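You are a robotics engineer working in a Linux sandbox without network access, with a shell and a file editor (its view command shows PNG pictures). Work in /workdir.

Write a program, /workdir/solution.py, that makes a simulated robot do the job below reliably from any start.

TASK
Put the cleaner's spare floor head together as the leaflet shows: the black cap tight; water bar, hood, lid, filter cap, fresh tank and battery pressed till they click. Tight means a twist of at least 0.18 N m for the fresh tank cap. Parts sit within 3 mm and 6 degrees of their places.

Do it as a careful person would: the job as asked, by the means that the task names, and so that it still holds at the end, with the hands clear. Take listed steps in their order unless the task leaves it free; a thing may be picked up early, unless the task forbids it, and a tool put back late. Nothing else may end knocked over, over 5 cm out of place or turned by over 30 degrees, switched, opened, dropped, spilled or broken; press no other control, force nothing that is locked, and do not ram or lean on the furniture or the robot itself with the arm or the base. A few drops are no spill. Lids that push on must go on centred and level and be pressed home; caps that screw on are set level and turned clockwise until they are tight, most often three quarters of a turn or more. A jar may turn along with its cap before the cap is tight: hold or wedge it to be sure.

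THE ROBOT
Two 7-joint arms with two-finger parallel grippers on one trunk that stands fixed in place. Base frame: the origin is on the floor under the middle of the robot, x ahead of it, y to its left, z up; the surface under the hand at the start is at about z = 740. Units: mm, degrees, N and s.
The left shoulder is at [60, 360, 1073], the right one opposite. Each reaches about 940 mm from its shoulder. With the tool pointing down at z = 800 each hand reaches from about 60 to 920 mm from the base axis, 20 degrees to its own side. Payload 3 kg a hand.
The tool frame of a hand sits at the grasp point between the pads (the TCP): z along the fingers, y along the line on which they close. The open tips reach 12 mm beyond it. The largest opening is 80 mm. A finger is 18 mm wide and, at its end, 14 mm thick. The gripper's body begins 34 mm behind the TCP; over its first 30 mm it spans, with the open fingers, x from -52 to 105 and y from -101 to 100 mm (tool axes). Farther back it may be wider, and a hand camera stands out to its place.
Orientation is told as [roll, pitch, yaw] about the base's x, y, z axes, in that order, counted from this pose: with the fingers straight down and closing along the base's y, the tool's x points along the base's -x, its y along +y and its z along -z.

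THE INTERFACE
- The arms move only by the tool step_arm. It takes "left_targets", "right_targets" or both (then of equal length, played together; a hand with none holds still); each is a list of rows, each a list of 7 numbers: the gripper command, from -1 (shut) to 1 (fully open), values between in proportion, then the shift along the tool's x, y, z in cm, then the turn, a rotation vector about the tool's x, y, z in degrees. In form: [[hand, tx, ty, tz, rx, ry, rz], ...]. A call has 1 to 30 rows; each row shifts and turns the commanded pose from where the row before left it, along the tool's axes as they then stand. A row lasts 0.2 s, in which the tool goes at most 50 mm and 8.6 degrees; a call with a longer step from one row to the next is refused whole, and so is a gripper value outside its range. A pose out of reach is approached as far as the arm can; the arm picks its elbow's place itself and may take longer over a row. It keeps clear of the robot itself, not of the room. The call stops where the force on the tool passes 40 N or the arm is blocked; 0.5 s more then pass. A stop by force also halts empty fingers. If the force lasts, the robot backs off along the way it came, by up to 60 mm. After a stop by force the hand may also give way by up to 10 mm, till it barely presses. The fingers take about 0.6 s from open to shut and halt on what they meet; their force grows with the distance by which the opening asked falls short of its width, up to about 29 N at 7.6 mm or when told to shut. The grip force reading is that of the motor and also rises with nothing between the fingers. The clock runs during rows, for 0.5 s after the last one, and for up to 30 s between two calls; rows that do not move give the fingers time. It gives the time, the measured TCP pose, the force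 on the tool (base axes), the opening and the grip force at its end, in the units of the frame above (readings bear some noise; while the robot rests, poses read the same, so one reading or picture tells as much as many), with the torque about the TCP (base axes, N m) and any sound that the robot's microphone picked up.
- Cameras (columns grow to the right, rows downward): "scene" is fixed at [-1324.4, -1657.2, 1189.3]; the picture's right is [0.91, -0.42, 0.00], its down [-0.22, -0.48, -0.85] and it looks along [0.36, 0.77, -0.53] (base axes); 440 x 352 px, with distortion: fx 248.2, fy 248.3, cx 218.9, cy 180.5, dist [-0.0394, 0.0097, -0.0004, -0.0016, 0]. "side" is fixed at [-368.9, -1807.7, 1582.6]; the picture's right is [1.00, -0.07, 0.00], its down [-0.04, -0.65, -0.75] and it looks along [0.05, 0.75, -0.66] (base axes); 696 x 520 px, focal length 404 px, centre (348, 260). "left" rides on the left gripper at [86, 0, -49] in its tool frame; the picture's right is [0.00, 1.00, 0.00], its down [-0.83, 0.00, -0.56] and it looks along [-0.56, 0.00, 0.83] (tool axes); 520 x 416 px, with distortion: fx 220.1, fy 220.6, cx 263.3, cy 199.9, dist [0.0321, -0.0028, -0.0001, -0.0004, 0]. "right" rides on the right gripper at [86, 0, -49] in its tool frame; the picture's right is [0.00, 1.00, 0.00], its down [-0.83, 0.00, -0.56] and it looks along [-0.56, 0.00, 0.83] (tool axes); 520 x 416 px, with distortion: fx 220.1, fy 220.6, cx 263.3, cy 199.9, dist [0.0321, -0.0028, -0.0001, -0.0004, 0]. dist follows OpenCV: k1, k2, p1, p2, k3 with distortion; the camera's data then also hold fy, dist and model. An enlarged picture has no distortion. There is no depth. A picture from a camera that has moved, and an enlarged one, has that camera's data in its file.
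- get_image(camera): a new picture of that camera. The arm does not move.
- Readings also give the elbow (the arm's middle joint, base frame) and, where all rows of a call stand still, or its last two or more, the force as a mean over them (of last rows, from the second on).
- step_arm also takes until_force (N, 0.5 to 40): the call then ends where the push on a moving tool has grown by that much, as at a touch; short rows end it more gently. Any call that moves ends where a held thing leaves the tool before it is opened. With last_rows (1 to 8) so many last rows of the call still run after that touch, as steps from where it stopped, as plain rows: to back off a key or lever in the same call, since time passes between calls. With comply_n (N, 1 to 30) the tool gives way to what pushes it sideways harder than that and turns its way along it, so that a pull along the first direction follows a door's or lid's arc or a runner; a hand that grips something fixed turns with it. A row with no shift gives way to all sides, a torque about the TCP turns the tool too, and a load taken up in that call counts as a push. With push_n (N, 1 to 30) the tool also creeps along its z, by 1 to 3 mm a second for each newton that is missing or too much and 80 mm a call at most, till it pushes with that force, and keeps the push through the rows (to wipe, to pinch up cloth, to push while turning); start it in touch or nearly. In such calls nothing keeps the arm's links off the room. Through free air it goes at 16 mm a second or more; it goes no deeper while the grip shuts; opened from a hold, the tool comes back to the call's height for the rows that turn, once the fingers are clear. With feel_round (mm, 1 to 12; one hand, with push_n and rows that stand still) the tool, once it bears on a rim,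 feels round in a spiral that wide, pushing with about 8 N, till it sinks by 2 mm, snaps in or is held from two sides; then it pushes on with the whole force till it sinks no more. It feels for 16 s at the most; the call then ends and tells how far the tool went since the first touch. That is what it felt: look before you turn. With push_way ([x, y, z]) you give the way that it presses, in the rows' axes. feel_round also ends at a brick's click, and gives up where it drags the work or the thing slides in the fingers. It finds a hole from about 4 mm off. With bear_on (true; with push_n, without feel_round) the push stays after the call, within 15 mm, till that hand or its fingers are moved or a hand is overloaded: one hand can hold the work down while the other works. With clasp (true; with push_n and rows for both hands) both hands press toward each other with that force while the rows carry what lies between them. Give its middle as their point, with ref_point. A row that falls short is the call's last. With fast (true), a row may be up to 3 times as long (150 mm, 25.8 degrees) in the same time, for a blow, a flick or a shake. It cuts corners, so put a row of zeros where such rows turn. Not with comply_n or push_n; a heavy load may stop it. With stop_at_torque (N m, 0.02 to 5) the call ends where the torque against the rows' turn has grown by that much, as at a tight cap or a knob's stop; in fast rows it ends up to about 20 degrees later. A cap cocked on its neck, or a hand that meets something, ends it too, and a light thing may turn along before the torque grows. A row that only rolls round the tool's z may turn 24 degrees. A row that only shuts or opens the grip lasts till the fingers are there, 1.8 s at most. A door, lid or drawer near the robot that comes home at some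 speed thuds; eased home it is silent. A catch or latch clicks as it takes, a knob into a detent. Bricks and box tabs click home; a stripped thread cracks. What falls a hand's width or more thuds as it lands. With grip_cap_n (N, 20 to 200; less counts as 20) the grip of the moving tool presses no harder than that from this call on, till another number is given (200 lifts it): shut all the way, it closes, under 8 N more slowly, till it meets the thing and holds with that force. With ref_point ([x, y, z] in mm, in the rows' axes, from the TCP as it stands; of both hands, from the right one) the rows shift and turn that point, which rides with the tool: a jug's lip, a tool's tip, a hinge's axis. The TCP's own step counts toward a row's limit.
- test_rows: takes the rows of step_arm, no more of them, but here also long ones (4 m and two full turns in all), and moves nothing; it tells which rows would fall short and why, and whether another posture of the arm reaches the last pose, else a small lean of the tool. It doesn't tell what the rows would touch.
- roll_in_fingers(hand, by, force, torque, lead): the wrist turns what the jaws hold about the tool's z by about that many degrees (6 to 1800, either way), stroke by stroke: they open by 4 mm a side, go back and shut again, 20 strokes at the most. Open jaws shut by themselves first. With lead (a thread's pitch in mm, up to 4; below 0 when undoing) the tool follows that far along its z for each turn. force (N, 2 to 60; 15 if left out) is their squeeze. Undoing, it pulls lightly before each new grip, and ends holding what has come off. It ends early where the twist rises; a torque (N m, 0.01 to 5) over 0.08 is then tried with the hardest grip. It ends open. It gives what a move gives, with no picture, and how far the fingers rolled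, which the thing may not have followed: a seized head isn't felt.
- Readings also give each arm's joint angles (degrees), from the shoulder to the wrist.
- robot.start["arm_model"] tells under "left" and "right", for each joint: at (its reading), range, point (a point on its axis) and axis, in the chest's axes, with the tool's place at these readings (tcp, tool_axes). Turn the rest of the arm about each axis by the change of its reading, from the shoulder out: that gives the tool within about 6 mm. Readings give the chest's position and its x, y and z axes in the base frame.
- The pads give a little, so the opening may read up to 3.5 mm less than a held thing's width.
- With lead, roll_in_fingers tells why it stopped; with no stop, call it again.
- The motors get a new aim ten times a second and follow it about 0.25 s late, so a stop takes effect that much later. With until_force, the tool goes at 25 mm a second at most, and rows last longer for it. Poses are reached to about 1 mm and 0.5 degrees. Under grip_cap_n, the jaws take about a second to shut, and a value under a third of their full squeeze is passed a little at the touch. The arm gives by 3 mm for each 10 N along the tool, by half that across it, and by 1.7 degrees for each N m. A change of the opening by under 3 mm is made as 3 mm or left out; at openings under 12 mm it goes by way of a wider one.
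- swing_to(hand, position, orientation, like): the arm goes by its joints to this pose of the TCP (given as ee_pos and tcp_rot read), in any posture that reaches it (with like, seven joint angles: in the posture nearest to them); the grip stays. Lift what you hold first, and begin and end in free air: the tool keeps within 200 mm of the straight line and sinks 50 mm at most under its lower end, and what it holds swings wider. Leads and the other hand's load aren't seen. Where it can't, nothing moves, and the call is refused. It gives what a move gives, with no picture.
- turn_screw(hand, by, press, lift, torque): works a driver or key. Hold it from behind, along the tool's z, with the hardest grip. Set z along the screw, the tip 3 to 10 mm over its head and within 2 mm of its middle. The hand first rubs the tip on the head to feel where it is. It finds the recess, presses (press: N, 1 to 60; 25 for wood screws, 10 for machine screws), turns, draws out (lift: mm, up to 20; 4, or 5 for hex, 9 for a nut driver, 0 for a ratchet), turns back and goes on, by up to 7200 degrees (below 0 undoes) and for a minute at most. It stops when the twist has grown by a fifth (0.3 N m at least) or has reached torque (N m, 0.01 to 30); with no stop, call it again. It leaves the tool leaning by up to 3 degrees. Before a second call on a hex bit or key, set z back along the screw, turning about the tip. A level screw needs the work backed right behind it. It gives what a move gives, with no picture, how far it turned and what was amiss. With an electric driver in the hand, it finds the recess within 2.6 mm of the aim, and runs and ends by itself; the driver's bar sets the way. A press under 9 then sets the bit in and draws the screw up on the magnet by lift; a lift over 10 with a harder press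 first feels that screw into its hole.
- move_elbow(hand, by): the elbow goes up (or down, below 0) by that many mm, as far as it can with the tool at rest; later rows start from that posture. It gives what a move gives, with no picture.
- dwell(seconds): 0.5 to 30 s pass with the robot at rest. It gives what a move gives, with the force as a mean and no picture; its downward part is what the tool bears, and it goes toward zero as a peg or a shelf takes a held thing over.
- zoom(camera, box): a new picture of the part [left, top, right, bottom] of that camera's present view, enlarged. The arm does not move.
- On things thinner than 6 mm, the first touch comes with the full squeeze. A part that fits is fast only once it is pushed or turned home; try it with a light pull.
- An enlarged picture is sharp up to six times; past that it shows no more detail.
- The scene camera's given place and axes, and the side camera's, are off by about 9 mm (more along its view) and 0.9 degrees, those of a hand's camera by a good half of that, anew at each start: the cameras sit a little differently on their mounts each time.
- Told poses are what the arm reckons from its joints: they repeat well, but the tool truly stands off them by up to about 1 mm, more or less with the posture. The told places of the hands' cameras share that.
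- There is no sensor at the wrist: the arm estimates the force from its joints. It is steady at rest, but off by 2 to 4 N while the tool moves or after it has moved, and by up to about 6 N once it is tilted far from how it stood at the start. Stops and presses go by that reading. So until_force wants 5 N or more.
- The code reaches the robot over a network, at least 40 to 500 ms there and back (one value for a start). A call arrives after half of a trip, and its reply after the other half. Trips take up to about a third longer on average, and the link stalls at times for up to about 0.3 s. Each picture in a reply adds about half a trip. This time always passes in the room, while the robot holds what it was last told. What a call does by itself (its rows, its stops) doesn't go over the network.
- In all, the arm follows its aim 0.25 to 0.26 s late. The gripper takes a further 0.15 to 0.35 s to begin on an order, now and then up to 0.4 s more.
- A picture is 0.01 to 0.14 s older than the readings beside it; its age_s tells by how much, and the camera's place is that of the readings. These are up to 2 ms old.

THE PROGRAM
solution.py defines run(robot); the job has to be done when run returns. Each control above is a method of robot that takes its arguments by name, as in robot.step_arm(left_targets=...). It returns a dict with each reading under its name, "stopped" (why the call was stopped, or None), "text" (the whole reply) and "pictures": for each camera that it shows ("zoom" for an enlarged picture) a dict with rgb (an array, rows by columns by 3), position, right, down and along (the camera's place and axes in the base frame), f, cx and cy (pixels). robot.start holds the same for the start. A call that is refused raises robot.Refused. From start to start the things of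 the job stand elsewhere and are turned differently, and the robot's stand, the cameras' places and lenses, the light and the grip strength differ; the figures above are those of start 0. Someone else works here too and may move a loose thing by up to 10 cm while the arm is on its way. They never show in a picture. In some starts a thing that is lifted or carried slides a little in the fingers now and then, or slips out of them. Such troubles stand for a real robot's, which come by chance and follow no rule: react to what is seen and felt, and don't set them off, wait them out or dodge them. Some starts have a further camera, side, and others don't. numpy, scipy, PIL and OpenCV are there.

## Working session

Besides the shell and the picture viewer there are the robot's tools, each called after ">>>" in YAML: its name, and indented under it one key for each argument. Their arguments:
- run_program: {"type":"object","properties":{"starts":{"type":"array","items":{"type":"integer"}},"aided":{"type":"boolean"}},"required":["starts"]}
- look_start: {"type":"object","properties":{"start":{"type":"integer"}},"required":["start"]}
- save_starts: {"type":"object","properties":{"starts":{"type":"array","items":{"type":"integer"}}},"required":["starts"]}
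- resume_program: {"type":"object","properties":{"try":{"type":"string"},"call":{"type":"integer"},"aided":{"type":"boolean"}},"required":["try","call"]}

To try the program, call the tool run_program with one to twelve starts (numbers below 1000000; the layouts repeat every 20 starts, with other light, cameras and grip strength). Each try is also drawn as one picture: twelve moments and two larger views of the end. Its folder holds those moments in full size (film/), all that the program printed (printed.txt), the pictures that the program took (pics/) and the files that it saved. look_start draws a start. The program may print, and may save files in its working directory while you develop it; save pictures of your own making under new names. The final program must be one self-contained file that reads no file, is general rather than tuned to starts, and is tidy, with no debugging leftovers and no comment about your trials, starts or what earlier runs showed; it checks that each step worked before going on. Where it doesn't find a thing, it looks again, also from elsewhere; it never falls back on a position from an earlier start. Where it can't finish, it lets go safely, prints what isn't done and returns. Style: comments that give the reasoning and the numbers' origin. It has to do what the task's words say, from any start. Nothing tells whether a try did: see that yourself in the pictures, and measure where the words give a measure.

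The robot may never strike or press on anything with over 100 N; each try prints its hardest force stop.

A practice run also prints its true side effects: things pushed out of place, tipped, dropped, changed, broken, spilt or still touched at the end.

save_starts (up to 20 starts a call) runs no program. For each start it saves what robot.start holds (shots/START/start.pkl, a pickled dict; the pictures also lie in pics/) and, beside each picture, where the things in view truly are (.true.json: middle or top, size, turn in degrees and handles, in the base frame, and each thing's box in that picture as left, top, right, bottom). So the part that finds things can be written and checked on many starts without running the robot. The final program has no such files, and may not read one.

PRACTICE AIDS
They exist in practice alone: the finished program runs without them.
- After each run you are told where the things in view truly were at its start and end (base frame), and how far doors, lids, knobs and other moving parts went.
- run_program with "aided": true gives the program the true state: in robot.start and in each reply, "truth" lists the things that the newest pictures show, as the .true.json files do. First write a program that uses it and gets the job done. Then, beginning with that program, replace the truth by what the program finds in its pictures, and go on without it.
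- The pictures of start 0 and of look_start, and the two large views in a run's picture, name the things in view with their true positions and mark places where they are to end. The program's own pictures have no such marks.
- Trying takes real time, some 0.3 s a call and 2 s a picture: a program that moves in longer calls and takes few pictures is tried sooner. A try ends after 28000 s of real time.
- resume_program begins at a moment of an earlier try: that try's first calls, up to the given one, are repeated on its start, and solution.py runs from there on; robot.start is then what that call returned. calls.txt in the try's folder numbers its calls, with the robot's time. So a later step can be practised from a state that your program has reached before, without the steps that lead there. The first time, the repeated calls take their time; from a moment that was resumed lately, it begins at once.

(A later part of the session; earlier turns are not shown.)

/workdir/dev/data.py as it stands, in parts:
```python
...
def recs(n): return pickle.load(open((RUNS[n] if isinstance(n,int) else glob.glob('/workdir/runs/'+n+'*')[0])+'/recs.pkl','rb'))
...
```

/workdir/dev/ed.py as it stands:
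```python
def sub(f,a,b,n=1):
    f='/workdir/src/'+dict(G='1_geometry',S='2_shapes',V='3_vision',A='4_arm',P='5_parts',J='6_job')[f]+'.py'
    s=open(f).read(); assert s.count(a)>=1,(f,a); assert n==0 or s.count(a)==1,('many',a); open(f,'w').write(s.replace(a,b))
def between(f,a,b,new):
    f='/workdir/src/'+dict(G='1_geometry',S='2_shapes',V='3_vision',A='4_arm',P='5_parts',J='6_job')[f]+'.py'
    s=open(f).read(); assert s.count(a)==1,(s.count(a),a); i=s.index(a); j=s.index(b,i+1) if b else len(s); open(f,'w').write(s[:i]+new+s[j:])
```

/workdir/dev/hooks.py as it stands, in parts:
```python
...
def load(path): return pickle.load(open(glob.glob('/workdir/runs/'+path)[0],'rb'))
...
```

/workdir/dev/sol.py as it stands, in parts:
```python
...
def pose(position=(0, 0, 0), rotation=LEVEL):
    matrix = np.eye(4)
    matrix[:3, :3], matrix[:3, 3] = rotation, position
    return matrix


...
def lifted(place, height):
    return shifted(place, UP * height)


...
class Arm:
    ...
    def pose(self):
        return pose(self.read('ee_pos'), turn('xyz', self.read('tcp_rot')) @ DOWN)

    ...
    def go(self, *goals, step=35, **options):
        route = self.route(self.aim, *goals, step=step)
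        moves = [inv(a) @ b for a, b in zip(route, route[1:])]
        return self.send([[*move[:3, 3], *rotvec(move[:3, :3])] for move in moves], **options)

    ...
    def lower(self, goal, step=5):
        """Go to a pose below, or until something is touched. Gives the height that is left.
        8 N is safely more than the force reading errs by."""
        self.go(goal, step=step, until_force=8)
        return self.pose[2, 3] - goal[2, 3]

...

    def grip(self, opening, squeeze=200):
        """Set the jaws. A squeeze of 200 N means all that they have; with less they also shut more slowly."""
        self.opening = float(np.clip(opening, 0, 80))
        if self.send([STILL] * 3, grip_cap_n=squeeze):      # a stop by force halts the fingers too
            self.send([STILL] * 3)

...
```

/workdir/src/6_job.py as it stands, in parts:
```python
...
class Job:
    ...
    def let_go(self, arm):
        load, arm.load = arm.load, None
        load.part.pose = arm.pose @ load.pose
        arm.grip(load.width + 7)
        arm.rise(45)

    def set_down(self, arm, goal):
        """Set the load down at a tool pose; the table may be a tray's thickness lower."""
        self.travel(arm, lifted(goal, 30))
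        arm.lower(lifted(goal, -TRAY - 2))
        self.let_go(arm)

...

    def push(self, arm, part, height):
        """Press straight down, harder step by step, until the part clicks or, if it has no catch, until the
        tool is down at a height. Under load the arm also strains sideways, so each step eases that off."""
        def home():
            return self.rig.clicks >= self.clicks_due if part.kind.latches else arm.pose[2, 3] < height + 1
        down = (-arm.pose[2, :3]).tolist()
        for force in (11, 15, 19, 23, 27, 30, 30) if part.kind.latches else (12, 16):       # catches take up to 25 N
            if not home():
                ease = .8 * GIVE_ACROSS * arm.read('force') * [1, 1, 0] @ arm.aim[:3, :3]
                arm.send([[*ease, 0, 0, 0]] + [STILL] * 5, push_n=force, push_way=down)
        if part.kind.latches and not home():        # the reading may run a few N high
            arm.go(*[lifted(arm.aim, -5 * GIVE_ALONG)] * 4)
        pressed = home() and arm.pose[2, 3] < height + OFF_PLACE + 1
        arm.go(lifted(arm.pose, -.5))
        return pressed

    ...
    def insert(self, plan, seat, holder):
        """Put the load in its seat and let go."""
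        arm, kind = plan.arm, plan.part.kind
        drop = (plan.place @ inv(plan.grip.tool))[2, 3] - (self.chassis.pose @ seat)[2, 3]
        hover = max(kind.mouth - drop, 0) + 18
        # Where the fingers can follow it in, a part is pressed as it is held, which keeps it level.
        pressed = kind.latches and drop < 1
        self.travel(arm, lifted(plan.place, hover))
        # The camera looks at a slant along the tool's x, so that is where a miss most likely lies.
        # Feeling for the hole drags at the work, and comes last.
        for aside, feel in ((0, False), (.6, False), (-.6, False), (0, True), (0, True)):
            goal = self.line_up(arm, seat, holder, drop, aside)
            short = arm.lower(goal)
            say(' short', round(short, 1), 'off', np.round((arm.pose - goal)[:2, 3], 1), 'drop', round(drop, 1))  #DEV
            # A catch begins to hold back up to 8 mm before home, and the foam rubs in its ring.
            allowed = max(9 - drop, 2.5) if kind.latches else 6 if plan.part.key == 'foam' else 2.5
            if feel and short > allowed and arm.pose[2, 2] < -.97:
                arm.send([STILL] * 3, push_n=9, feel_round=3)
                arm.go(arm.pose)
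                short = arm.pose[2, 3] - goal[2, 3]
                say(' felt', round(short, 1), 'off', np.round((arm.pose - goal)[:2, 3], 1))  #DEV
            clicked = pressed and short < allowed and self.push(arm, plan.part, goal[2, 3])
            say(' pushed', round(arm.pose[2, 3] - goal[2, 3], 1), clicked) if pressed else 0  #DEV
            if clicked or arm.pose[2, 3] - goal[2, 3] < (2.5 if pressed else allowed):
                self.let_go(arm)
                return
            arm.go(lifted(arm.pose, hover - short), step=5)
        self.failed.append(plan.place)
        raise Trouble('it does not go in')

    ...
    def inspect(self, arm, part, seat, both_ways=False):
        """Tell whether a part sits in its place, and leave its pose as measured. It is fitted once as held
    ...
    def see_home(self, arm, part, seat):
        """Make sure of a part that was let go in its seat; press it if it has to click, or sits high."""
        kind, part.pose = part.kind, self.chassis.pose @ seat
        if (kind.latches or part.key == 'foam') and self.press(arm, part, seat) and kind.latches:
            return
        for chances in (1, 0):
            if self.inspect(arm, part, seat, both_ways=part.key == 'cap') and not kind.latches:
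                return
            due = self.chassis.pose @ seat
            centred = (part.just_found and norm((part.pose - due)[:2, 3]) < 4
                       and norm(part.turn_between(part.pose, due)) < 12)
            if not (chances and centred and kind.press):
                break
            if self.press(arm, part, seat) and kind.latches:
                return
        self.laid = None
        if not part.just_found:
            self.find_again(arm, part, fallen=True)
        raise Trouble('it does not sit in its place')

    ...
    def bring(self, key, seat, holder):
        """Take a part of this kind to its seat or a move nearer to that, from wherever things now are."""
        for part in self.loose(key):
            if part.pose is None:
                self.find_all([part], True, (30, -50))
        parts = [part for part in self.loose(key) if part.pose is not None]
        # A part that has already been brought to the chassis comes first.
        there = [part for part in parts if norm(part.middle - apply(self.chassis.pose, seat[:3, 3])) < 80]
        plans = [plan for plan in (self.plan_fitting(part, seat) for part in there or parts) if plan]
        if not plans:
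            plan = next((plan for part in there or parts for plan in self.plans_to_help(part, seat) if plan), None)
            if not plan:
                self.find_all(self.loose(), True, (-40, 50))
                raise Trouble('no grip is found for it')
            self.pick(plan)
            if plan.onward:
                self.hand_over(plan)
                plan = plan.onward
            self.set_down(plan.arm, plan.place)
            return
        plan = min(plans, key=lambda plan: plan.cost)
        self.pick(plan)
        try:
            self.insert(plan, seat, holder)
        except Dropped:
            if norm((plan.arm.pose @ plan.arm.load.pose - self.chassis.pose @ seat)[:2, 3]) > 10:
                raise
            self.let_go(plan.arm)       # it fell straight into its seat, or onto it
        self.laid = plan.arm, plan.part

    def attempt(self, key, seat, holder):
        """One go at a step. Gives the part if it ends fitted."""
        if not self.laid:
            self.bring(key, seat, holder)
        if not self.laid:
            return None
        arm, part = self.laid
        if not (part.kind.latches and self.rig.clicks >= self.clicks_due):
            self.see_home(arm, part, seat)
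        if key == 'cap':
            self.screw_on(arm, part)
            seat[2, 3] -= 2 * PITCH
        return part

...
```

>>> resume_program:
  try: "040_start95"
  call: 307
  aided: true

```text
start 95: the program ran to its end; ended at 865 s after 73 calls; force stops 0; side effects: none; picture: runs/042_start95/film.png
truly, at the start (base frame, mm): floor head chassis middle [480.0, 167.0, 778.0], turned -90.0 degrees; rear wheel middle [699.0, 416.0, 762.0], turned 15.0 degrees; short roller middle [381.0, 409.0, 767.0], turned -90.0 degrees; lint comb middle [519.0, 409.0, 758.0], turned -90.0 degrees; rear wheel middle [698.0, 522.0, 762.0], turned -97.0 degrees; short roller middle [458.0, 409.0, 767.0], turned -90.0 degrees; lint comb middle [561.0, 409.0, 758.0], turned -90.0 degrees; small dirty-water tank middle [600.0, -75.0, 783.0], turned -90.0 degrees; dirt basket middle [602.0, -253.0, 777.0], turned -90.0 degrees; red float middle [420.0, -133.0, 756.0], turned -90.0 degrees; foam filter middle [420.0, -67.0, 755.0], turned -90.0 degrees; inlet sieve middle [410.0, -197.0, 755.0], turned -90.0 degrees; water bar middle [364.0, -165.0, 757.0], turned -90.0 degrees; roller hood middle [502.0, 550.0, 763.0], turned 0.0 degrees; dirty tank lid middle [474.0, -253.0, 757.0], turned -90.0 degrees; filter cap middle [492.0, -69.0, 757.0], turned -90.0 degrees
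truly, at the end (base frame, mm): floor head chassis middle [481.0, 184.0, 778.0], turned -90.0 degrees; rear wheel middle [597.0, 90.0, 763.0], turned 90.0 degrees; lint comb middle [413.0, 116.0, 776.0], turned -90.0 degrees; rear wheel middle [597.0, 275.0, 763.0], turned -90.0 degrees; short roller middle [379.0, 115.0, 765.0], turned -90.0 degrees; small dirty-water tank middle [513.0, 91.0, 801.0], turned 90.0 degrees; dirt basket middle [513.0, 91.0, 799.0], turned -90.0 degrees; foam filter middle [513.0, 91.0, 860.0], turned -60.0 degrees; inlet sieve middle [410.0, -197.0, 755.0], turned -90.0 degrees; water bar middle [443.0, 184.0, 776.0], turned -90.0 degrees; roller hood middle [386.0, 184.0, 799.0], turned -90.0 degrees; dirty tank lid middle [513.0, 91.0, 848.0], turned -90.0 degrees; filter cap middle [513.0, 91.0, 863.0], turned -76.0 degrees; small fresh-water tank middle [513.0, 276.0, 806.0], turned -91.0 degrees; fresh tank cap middle [609.0, 377.0, 758.0], turned -94.0 degrees; battery pack middle [485.0, -156.0, 768.0], turned 145.0 degrees
ALL DONE 861.6 clicks 5
```

```bash
cd /workdir && sed -E 's/(left|right) hand out of reach, approached as far as the arm can/OOR/; s/STOP.*(q\[)/STOP \1/' runs/042_start95/moves.txt | cut -c1-190 | sed -n 8,100p; python3 - <<'EOF'
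import pickle
for r in pickle.load(open('/workdir/runs/042_start95/recs.pkl','rb')):
    t=[x['centre'] for x in (r['truth'] or []) if 'chassis' in x['name']]
    print(r['call'],t,end=' ')
EOF
```

```text
   #317 670s step r [539.5, -249.5, 1029.6] [0.2, 24.1, -0.2] F[0.8, -1.6, -3.1] T[0.11, 0.03, -0.13] w80.2 g0.0   q[9, 7, 2, 113, 5, 83, 10]
   #319 673s step r [719.1, -254.9, 1029.3] [0.3, 24.1, -0.1] F[-0.5, -3.2, -3.1] T[0.3, -0.02, -0.12] w80.2 g0.1   q[7, 44, 1, 57, 3, 103, 8]
fresh right cost 17.7 pick [ 731.4 -182.8  772.9    0.    -0.   101.5] place [ 597.8 -225.8  777.5   -0.3   -1.9  161.5] room 10 10
   #321 700s step r [738.1, -173.1, 867.8] [0.0, 0.0, 101.5] F[0.0, -2.4, -0.7] T[0.23, -0.11, 0.06] w80.2 g0.1   q[3, 42, 15, 89, -13, 51, -79]
 flips [(0, 0.78, 0.83), (0, 0.46, 0.31), (0, 0.45, 0.3), (0, 0.7, 0.69)] [0.65 0.14 0.13 0.51]
 seen [-0.3 -0.3  1.5  0.1 -0.8 -0.2] 0.78 0.83 [0.85 0.73]
   #323 702s step r [732.6, -182.1, 826.9] [0.0, 0.0, 101.5] F[-0.1, -0.2, -0.9] T[-0.11, -0.04, -0.03] w80.2 g0.0   q[2, 45, 14, 91, -14, 46, -79]
   #324 705s step r [732.9, -182.2, 771.7] [0.0, 0.1, 101.6] F[-0.1, -0.4, -0.7] T[0.07, -0.06, 0.13] w80.2 g0.0 {'until_force': 8}  q[3, 51, 13, 89, -16, 42, -78]
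   #325 707s step r [732.9, -182.3, 771.8] [-0.1, 0.1, 101.5] F[-0.9, -1.3, -1.5] T[0.19, -0.16, 0.12] w69.9 g30.1 {'grip_cap_n': 200}  q[3, 51, 13, 89, -16, 42, -78]
   #326 709s step r [732.7, -182.3, 801.8] [0.0, 0.1, 101.5] F[-2.4, -0.6, -2.0] T[0.08, -0.26, -0.09] w69.9 g29.9   q[3, 47, 14, 90, -15, 44, -78]
   #327 713s step r [597.6, -225.2, 807.2] [-1.4, 0.0, 161.4] F[-0.4, -2.0, -0.7] T[0.16, -0.13, 0.14] w69.9 g29.4   q[-11, 29, 23, 126, -21, 28, -133]
   #328 715s move r [597.7, -224.8, 807.4] [-1.4, 0.0, 161.4] F[0.1, -0.1, 0.3] T[-0.11, -0.09, 0.06] w69.9 g30.1 {'by': 300}  OOR: row 1 q[4, 27, 9, 126, -7, 26, -143]
   #329 718s step r [598.4, -225.8, 776.2] [-1.3, 0.0, 161.4] F[-2.3, -0.9, 0.8] T[0.12, -0.31, -0.08] w69.9 g30.3 {'until_force': 8} STOP q[4, 32, 8, 125, -8, 23, -142]
   #330 719s step r [598.3, -225.8, 776.2] [-1.3, 0.0, 161.4] F[-2.2, -1.5, 0.6] T[0.17, -0.29, -0.07] w77.1 g0.1 {'grip_cap_n': 200}  q[4, 32, 8, 125, -8, 23, -142]
   #331 721s step r [597.9, -226.1, 820.7] [-1.3, 0.0, 161.4] F[-1.5, -0.7, -2.4] T[0.06, -0.24, 0.09] w77.1 g0.1   q[3, 25, 10, 126, -7, 28, -143]
   #332 727s step r [400.4, -500.1, 1079.7] [0.0, -0.2, 0.2] F[-1.9, -0.4, 1.4] T[0.07, -0.26, 0.01] w77.1 g0.0   q[-24, -33, 1, 149, 1, 63, -23]
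   #333 731s step l [539.1, 99.3, 1030.0] [0.1, 24.2, 0.1] F[0.4, -0.2, -0.6] T[-0.06, 0.15, 0.13] w79.4 g0.1   q[14, 15, 12, 103, 7, 84, 24]
   #335 734s step l [692.8, 121.2, 1029.7] [0.0, 24.2, 0.1] F[-0.4, -1.2, -0.5] T[0.13, 0.03, 0.16] w79.4 g0.0   q[13, 46, 9, 54, 2, 103, 21]
   #337 738s step l [719.2, 446.5, 1029.5] [0.0, 24.2, 0.1] F[-3.1, -1.5, -0.5] T[0.18, -0.31, 0.2] w79.4 g0.0   q[-7, 43, 1, 58, -3, 103, -6]
   #339 741s step l [538.1, 449.6, 1029.8] [0.0, 23.8, 0.0] F[-0.8, -0.4, 0.4] T[0.07, -0.09, 0.24] w79.4 g0.1   q[-9, 6, 0, 114, -4, 83, -8]
   #341 744s step l [399.9, 500.3, 1079.5] [0.0, -0.1, -0.2] F[-0.5, -0.5, 0.0] T[-0.02, -0.03, 0.17] w79.4 g0.1   q[-14, -33, -7, 149, -4, 64, -19]
   #342 747s step r [538.9, -249.6, 1029.8] [-0.1, 24.1, 0.1] F[-0.2, -1.5, -0.1] T[0.23, -0.05, -0.1] w80.2 g0.1   q[-9, 7, 21, 113, 2, 83, 12]
   #344 750s step r [718.5, -254.4, 1029.7] [-0.1, 24.0, 0.1] F[-1.0, -1.4, -3.1] T[0.11, -0.06, -0.03] w80.2 g0.0   q[-2, 44, 17, 57, -7, 103, 13]
fresh left cost 19.3 pick [ 584.8 -168.5  776.9  -27.1  -19.5 -106. ] place [523.  512.5 830.   15.7  58.6 -27.2] room 10 10
   #346 784s step r [399.5, -499.2, 1080.1] [0.1, 0.1, 0.1] F[-1.5, -1.0, -1.1] T[0.09, -0.17, 0.06] w80.2 g0.0   q[-27, -33, 4, 149, 3, 64, -25]
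   #347 790s step l [594.7, -214.7, 871.9] [0.0, -0.1, -108.5] F[-1.3, -0.6, -0.2] T[0.05, -0.13, 0.26] w79.4 g0.2   q[36, 61, 20, 55, -19, 67, -54]
 flips [(0, 0.69, 0.56), (0, 0.47, 0.32), (0, 0.47, 0.33), (0, 0.56, 0.43)] [0.38 0.12 0.13 0.26]
 seen [-1.  -0.3  1.9  0.1 -1.6 -0.1] 0.69 0.56 [0.62 0.61]
   #349 794s step l [586.1, -166.3, 829.1] [0.0, -30.0, -108.5] F[-1.9, -0.7, -1.5] T[0.05, -0.08, 0.33] w47.5 g0.1   q[11, 57, 38, 87, -3, 35, -74]
   #350 795s move l [586.0, -166.4, 829.4] [-0.1, -30.1, -108.4] F[0.3, -0.3, -3.0] T[0.0, 0.02, 0.22] w47.5 g0.0 {'by': 300}  OOR: row 1 q[28, 50, 16, 86, 27, 38, -91]
   #351 799s step l [586.0, -167.3, 773.6] [-0.1, -30.2, -108.4] F[-0.1, -0.9, -1.0] T[0.11, 0.01, 0.23] w47.5 g0.1 {'until_force': 8}  q[28, 56, 17, 83, 26, 34, -93]
   #352 800s step l [586.0, -167.2, 773.7] [-0.2, -30.2, -108.3] F[0.1, -0.9, -1.1] T[0.08, 0.0, 0.22] w32.7 g29.7 {'grip_cap_n': 200}  q[28, 56, 17, 83, 26, 34, -93]
   #353 802s step l [584.9, -167.0, 803.1] [-0.2, -30.1, -108.4] F[-0.2, 1.2, -3.3] T[-0.09, -0.03, 0.28] w32.7 g29.7   q[29, 53, 16, 85, 28, 36, -92]
   #354 809s step l [524.9, 479.4, 1002.5] [-0.3, 0.0, -33.9] F[-0.7, -2.7, -1.1] T[0.26, -0.09, 0.07] w32.7 g30.1   q[10, -7, -24, 137, -3, 50, -46]
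   #355 813s step l [521.8, 513.1, 856.9] [-0.2, 59.8, -29.9] F[-1.2, -0.8, -2.2] T[-0.15, 0.18, 0.16] w32.7 g29.2   q[14, 40, -22, 103, -20, 89, -30]
   #356 815s move l [522.1, 512.9, 857.2] [-0.2, 59.8, -29.9] F[-1.2, -1.5, -2.9] T[0.02, 0.17, 0.04] w32.7 g29.9 {'by': 300}  OOR: row 1 q[6, 38, -13, 103, -24, 91, -27]
   #357 817s step l [524.1, 511.9, 829.0] [0.8, 59.9, -29.0] F[-0.8, -2.4, -1.6] T[-0.06, 0.18, 0.01] w32.7 g29.7 {'until_force': 8} STOP q[6, 42, -13, 102, -24, 89, -25]
   #358 819s step l [523.6, 512.9, 829.1] [0.3, 60.0, -29.8] F[-1.9, -2.3, -2.6] T[0.07, 0.2, 0.01] w40.7 g0.1 {'grip_cap_n': 200}  q[6, 42, -13, 102, -24, 89, -26]
   #359 821s step l [523.6, 513.3, 874.2] [0.3, 60.0, -29.8] F[-1.3, -1.2, -2.4] T[-0.1, 0.27, 0.12] w40.7 g0.1   q[6, 37, -13, 103, -25, 92, -27]
fresh left cost 2.5 pick [531.  534.6 808.6   0.2  -0.4  60.3] place [512.8 259.9 825.7   0.    0.2  -0.6] room 10 10
   #360 827s step l [530.7, 535.5, 906.6] [-0.2, 0.3, 60.2] F[-0.6, -1.7, 0.3] T[0.13, -0.02, 0.23] w80.2 g0.0   q[-4, 8, -17, 137, 4, 36, 37]
 seen [-0.7 -0.8 -1.  -0.4  0.2 -0.6] 0.73 0.66 [0.72 0.79]
   #362 829s step l [530.0, 534.9, 862.8] [-0.2, 0.4, 59.6] F[-0.3, -1.2, 1.0] T[0.1, -0.05, 0.19] w65.0 g0.2   q[-4, 14, -15, 137, 8, 30, 33]
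   #363 833s step l [530.4, 534.9, 807.8] [0.2, 0.2, 59.6] F[0.4, -0.2, 1.0] T[0.01, 0.06, 0.22] w65.0 g0.1 {'until_force': 8}  q[-6, 22, -13, 136, 12, 23, 31]
   #364 834s step l [529.7, 535.1, 807.1] [0.3, 0.1, 59.6] F[-0.4, -0.9, -0.1] T[0.06, -0.03, 0.2] w50.5 g29.9 {'grip_cap_n': 200}  q[-6, 22, -13, 136, 12, 23, 31]
   #365 836s step l [530.1, 535.0, 837.0] [0.3, 0.2, 59.6] F[-1.2, -1.5, -2.0] T[0.13, -0.1, 0.16] w50.5 g30.2   q[-4, 17, -15, 137, 9, 27, 33]
   #366 840s step l [513.0, 260.4, 861.9] [-0.1, -0.1, -0.4] F[-0.8, -0.8, -0.7] T[0.12, -0.14, 0.27] w50.5 g30.4   q[12, 8, 0, 145, 0, 27, 12]
 held [ 0.3  0.2 -0.1  0.  -0.  -0.4] 0.64 wide [ 0.3 -0.1 -0. ] 0.64
 seat [-0.9 -1.1 -0.1] 0.66
   #368 842s step l [512.9, 258.4, 850.9] [-0.1, -0.1, -0.9] F[-1.0, -0.4, -0.3] T[0.15, -0.15, 0.15] w50.5 g30.1   q[12, 10, 0, 145, 0, 25, 12]
   #369 844s step l [512.5, 258.6, 845.7] [0.2, 0.2, -1.2] F[-1.1, -0.5, -0.9] T[0.09, -0.09, 0.18] w50.5 g29.4   q[12, 11, 0, 144, 0, 25, 12]
   #370 846s step l [512.5, 258.7, 832.5] [0.1, 0.2, -1.2] F[-0.5, -1.0, 1.2] T[0.05, -0.02, 0.21] w50.5 g29.9 {'until_force': 8} STOP q[12, 13, 0, 144, 0, 23, 12]
 short 7.5 off [ 0.3 -0.1] drop 0.0
   #371 848s step l [512.7, 258.6, 832.3] [0.2, 0.3, -1.2] F[-2.4, 0.0, 9.8] T[0.03, 0.09, 0.24] w50.5 g29.6 {'push_n': 11, 'push_way': [-0.0034906514152237317, -0.0017453177327606355, 0.999
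   #372 850s step l [512.7, 258.7, 832.3] [0.1, 0.3, -1.2] F[-3.6, -1.4, 14.7] T[0.01, 0.1, 0.25] w50.5 g29.2 {'push_n': 15, 'push_way': [-0.0034906514152237317, -0.0017453177327606355, 0.99
   #373 852s step l [512.4, 258.8, 831.3] [0.1, 0.2, -1.1] F[-2.7, 1.5, 20.1] T[0.03, 0.27, 0.3] w50.5 g29.8 {'push_n': 19, 'push_way': [-0.0034906514152237317, -0.0017453177327606355, 0.999
   #374 853s step l [512.4, 258.8, 831.3] [0.1, 0.2, -1.1] F[-1.2, 0.0, 7.4] T[-0.01, 0.12, 0.27] w50.5 g29.7   q[12, 13, 0, 144, 0, 23, 12]
 pushed 6.3 False
   #375 855s step l [510.3, 259.2, 849.7] [1.6, 0.4, -0.8] F[-2.0, -3.3, -19.8] T[0.74, -0.31, 0.44] w50.5 g29.8   q[13, 10, -1, 144, -3, 26, 15]
 held [ 0.8  0.1  4.5 -2.6 -2.4 -0.6] 0.38 wide [-0.1  7.3 -0.3] 0.65
 seat [ 2.2 -0.5  1.3] 0.29
   #377 858s step l [512.2, 261.6, 946.7] [-0.1, 0.1, -1.2] F[-0.7, -1.4, -0.7] T[0.15, -0.06, 0.2] w9.1 g0.2  STOP q[12, -3, 0, 143, 0, 40, 11]
   #378 860s step l [512.7, 261.7, 946.9] [-0.1, 0.2, -1.2] F[-0.4, -1.7, -0.9] T[0.18, 0.01, 0.19] w58.5 g0.0 {'grip_cap_n': 200}  q[12, -3, 0, 143, 0, 41, 11]
   #379 862s step l [512.6, 261.7, 992.1] [-0.1, 0.2, -1.1] F[-0.3, -0.4, -0.6] T[0.01, -0.12, 0.18] w58.5 g0.1   q[12, -8, 0, 141, 0, 48, 11]
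ALL DONE 861.6 clicks 5
   #380 864s step l [399.5, 500.3, 1079.6] [0.0, 0.1, 0.1] F[-1.2, -1.3, -2.0] T[0.12, -0.11, 0.18] w58.5 g0.0   q[-4, -34, -17, 149, -10, 64, -14]
309 [[480.0, 167.0, 778.0]] 311 [[480.0, 167.0, 778.0]] 313 [[480.0, 167.0, 778.0]] 315 [[480.0, 167.0, 778.0]] 318 [[480.0, 167.0, 778.0]] 320 [[480.0, 167.0, 778.0]] 322 [[480.0, 167.0, 778.0]] 334 [[480.0, 167.0, 778.0]] 336 [[480.0, 167.0, 778.0]] 338 [[480.0, 167.0, 778.0]] 340 [[480.0, 167.0, 778.0]] 343 [[480.0, 167.0, 778.0]] 345 [[480.0, 167.0, 778.0]] 348 [[480.0, 167.0, 778.0]] 361 [[480.0, 167.0, 778.0]] 367 [[480.0, 167.0, 778.0]] 376 [[479.0, 171.0, 789.0]] 
```

```bash
cd /workdir && grep -n "#37[3-7]" runs/042_start95/moves.txt | sed -E 's/.*(#[0-9]+).*(heard[^q]*|STOP[^q]*).*/\1 \2/' | cut -c1-160; cat > dev/e.py <<'EOF'
from ed import *
sub('J','''        """Put the load in its seat and let go."""''','''        """Put the load in its seat and let go. Tells whether it has clicked home at the right height."""''')
between('J','''            clicked = pressed and short < allowed''','''        self.failed.append(plan.place)''','''            home = pressed and short < allowed and self.push(arm, plan.part, goal[2, 3])
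            say(' pushed', round(arm.pose[2, 3] - goal[2, 3], 1), home) if pressed else 0  #DEV
            # The hand stands too high also if the part has slid in it. So whatever has clicked, or holds
            # fast, is let go: a pull on it would lift the chassis.
            if (self.has_clicked(plan.part) or arm.pose[2, 3] - goal[2, 3] < (2.5 if pressed else allowed)
                    or not arm.draw_out(hover - short)):
                self.let_go(arm)
                return home
''')
sub('A','''    def grip(self, opening, squeeze=200):''','''    def draw_out(self, height):
        """Lift the load out of a seat, unless it holds with more than 10 N. Tells whether it came."""
        start = self.pose
        if not self.go(lifted(start, height), step=5, until_force=10):
            return True
        self.lower(start)
        return False

    def grip(self, opening, squeeze=200):''')
sub('J','''    def push(self, arm, part, height):''','''    def has_clicked(self, part):
        return part.kind.latches and self.rig.clicks >= self.clicks_due

    def push(self, arm, part, height):''')
sub('J','''            return self.rig.clicks >= self.clicks_due if part.kind.latches else arm.pose[2, 3] < height + 1''','''            return self.has_clicked(part) if part.kind.latches else arm.pose[2, 3] < height + 1''')
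sub('J','''            if self.inspect(arm, part, seat, both_ways=part.key == 'cap') and not kind.latches:
                return
''','''            if self.inspect(arm, part, seat, both_ways=part.key == 'cap'):
                if not kind.latches or self.has_clicked(part):
                    return
''')
sub('J','''        """Take a part of this kind to its seat or a move nearer to that, from wherever things now are."""''','''        """Take a part of this kind to its seat or a move nearer to that, from wherever things now are.
        Tells whether it is already known to be home."""''')
sub('J','''            self.set_down(plan.arm, plan.place)
            return
        plan = min''','''            self.set_down(plan.arm, plan.place)
            return False
        plan, home = min''')
sub('J','''        plan, home = min(plans, key=lambda plan: plan.cost)
''','''        plan, home = min(plans, key=lambda plan: plan.cost), False
''')
sub('J','''            self.insert(plan, seat, holder)
''','''            home = self.insert(plan, seat, holder)
''')
sub('J','''        self.laid = plan.arm, plan.part

''','''        self.laid = plan.arm, plan.part
        return home

''')
between('J','''        if not self.laid:
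            self.bring(key, seat, holder)''','''            self.see_home(arm, part, seat)''','''        home = not self.laid and self.bring(key, seat, holder)
        if not self.laid:
            return None
        arm, part = self.laid
        if not home:
''')
EOF
(cd dev && python3 e.py); sed -n '/def has_clicked/,/def first_stroke/p' src/6_job.py
```

```text
#373 heard: snap 
64:   #374 853s step l [512.4, 258.8, 831.3] [0.1, 0.2, -1.1] F[-1.2, 0.0, 7.4] T[-0.01, 0.12, 0.27] w50.5 g29.7   q[12, 13, 0, 144, 0, 23, 12]
66:   #375 855s step l [510.3, 259.2, 849.7] [1.6, 0.4, -0.8] F[-2.0, -3.3, -19.8] T[0.74, -0.31, 0.44] w50.5 g29.8   q[13, 10, -1, 144, -3, 26, 15]
#377 STOP stopped in row 3 (left hand): the held thing left the tool; the commanded pose is now the  
    def has_clicked(self, part):
        return part.kind.latches and self.rig.clicks >= self.clicks_due

    def push(self, arm, part, height):
        """Press straight down, harder step by step, until the part clicks or, if it has no catch, until the
        tool is down at a height. Under load the arm also strains sideways, so each step eases that off."""
        def home():
            return self.has_clicked(part) if part.kind.latches else arm.pose[2, 3] < height + 1
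        down = (-arm.pose[2, :3]).tolist()
        for force in (11, 15, 19, 23, 27, 30, 30) if part.kind.latches else (12, 16):       # catches take up to 25 N
            if not home():
                ease = .8 * GIVE_ACROSS * arm.read('force') * [1, 1, 0] @ arm.aim[:3, :3]
                arm.send([[*ease, 0, 0, 0]] + [STILL] * 5, push_n=force, push_way=down)
        if part.kind.latches and not home():        # the reading may run a few N high
            arm.go(*[lifted(arm.aim, -5 * GIVE_ALONG)] * 4)
        pressed = home() and arm.pose[2, 3] < height + OFF_PLACE + 1
        arm.go(lifted(arm.pose, -.5))
        return pressed

    def press(self, arm, part, seat):
        """Press a part that lies in its seat home with the fingertips."""
        point, opening = part.kind.press
        spot = apply(self.chassis.pose @ seat, point) + 12 * UP        # the tips reach 12 mm beyond the TCP
        tools = [(0, pose(spot, turn('z', yaw) @ DOWN)) for yaw in range(0, 360, 10)]
        options = self.with_room(tools, opening, self.cloud([part], spot))
        for arm in sorted(self.arms, key=lambda other: other is not arm):
            tool = self.easiest(arm, [(cost + angle(tool, arm.aim) / 90, tool) for cost, tool in options], 40)[1]
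            if tool is not None:
                self.make_way_for(arm)
                arm.opening = opening
                self.travel(arm, lifted(tool, part.kind.mouth + 12))
                arm.grip(opening)
                # A catch that gives under a hand that is still going lets the hard fingertips strike home.
                arm.lower(lifted(tool, -3 if part.kind.latches else -1), step=1.5)
                home = self.push(arm, part, spot[2])
                say(' pressed', round(arm.pose[2, 3] - spot[2], 1), home)  #DEV
                arm.rise(35)
                return home
        return False

    def insert(self, plan, seat, holder):
        """Put the load in its seat and let go. Tells whether it has clicked home at the right height."""
        arm, kind = plan.arm, plan.part.kind
        drop = (plan.place @ inv(plan.grip.tool))[2, 3] - (self.chassis.pose @ seat)[2, 3]
        hover = max(kind.mouth - drop, 0) + 18
        # Where the fingers can follow it in, a part is pressed as it is held, which keeps it level.
        pressed = kind.latches and drop < 1
        self.travel(arm, lifted(plan.place, hover))
        # The camera looks at a slant along the tool's x, so that is where a miss most likely lies.
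        # Feeling for the hole drags at the work, and comes last.
        for aside, feel in ((0, False), (.6, False), (-.6, False), (0, True), (0, True)):
            goal = self.line_up(arm, seat, holder, drop, aside)
            short = arm.lower(goal)
            say(' short', round(short, 1), 'off', np.round((arm.pose - goal)[:2, 3], 1), 'drop', round(drop, 1))  #DEV
            # A catch begins to hold back up to 8 mm before home, and the foam rubs in its ring.
            allowed = max(9 - drop, 2.5) if kind.latches else 6 if plan.part.key == 'foam' else 2.5
            if feel and short > allowed and arm.pose[2, 2] < -.97:
                arm.send([STILL] * 3, push_n=9, feel_round=3)
                arm.go(arm.pose)
                short = arm.pose[2, 3] - goal[2, 3]
                say(' felt', round(short, 1), 'off', np.round((arm.pose - goal)[:2, 3], 1))  #DEV
            home = pressed and short < allowed and self.push(arm, plan.part, goal[2, 3])
            say(' pushed', round(arm.pose[2, 3] - goal[2, 3], 1), home) if pressed else 0  #DEV
            # The hand stands too high also if the part has slid in it. So whatever has clicked, or holds
            # fast, is let go: a pull on it would lift the chassis.
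            if (self.has_clicked(plan.part) or arm.pose[2, 3] - goal[2, 3] < (2.5 if pressed else allowed)
                    or not arm.draw_out(hover - short)):
                self.let_go(arm)
                return home
        self.failed.append(plan.place)
        raise Trouble('it does not go in')

    # ---- proving

    def inspect(self, arm, part, seat, both_ways=False):
        """Tell whether a part sits in its place, and leave its pose as measured. It is fitted once as held
        by its seat and once as free; a second view, from another side, settles any doubt."""
        views, first = [], None
        for _ in range(2):
            part.pose = self.chassis.pose @ seat
            about = part.pose[:3, 3]
            views.append(self.look_over(arm, part, arm.aim, first))
            first = arm.aim
            self.sight_chassis(views[-1], about)
            due, hiding = self.chassis.pose @ seat, self.cloud([part], about)
            place, met, _ = self.match(part.model, due, views, (.7, .7, 3, 2, 2, 2), 8, .2, hiding)
            free = self.match(part.model, lifted(due, 4), views, (5, 5, 6, 7, 7, 4), 18, .4, hiding)[0]
            free, better, _ = self.match(part.model, free, views, (1.5, 1.5, 1.5, 2, 2, 2), 6, .2, hiding)
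            say(' check', show(inv(due) @ place), round(met, 2), 'free', show(inv(due) @ free), round(better, 2))  #DEV
            if better > met + .05:
                place, met = free, better
            debug('check ' + part.key, views[-1], [(part.model, place)])  #DEV
            part.pose, part.just_found = place, met > .36
            sits = met > .36 and distance(place, due) < OFF_PLACE and norm(part.turn_between(place, due)) < OFF_TURN
            if sits and not both_ways:
                break
        return sits

    def see_home(self, arm, part, seat):
        """Make sure of a part that was let go in its seat; press it if it has to click, or sits high."""
        kind, part.pose = part.kind, self.chassis.pose @ seat
        if (kind.latches or part.key == 'foam') and self.press(arm, part, seat) and kind.latches:
            return
        for chances in (1, 0):
            if self.inspect(arm, part, seat, both_ways=part.key == 'cap'):
                if not kind.latches or self.has_clicked(part):
                    return
            due = self.chassis.pose @ seat
            centred = (part.just_found and norm((part.pose - due)[:2, 3]) < 4
                       and norm(part.turn_between(part.pose, due)) < 12)
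            if not (chances and centred and kind.press):
                break
            if self.press(arm, part, seat) and kind.latches:
                return
        self.laid = None
        if not part.just_found:
            self.find_again(arm, part, fallen=True)
        raise Trouble('it does not sit in its place')

    def first_stroke(self, arm, cap):
```

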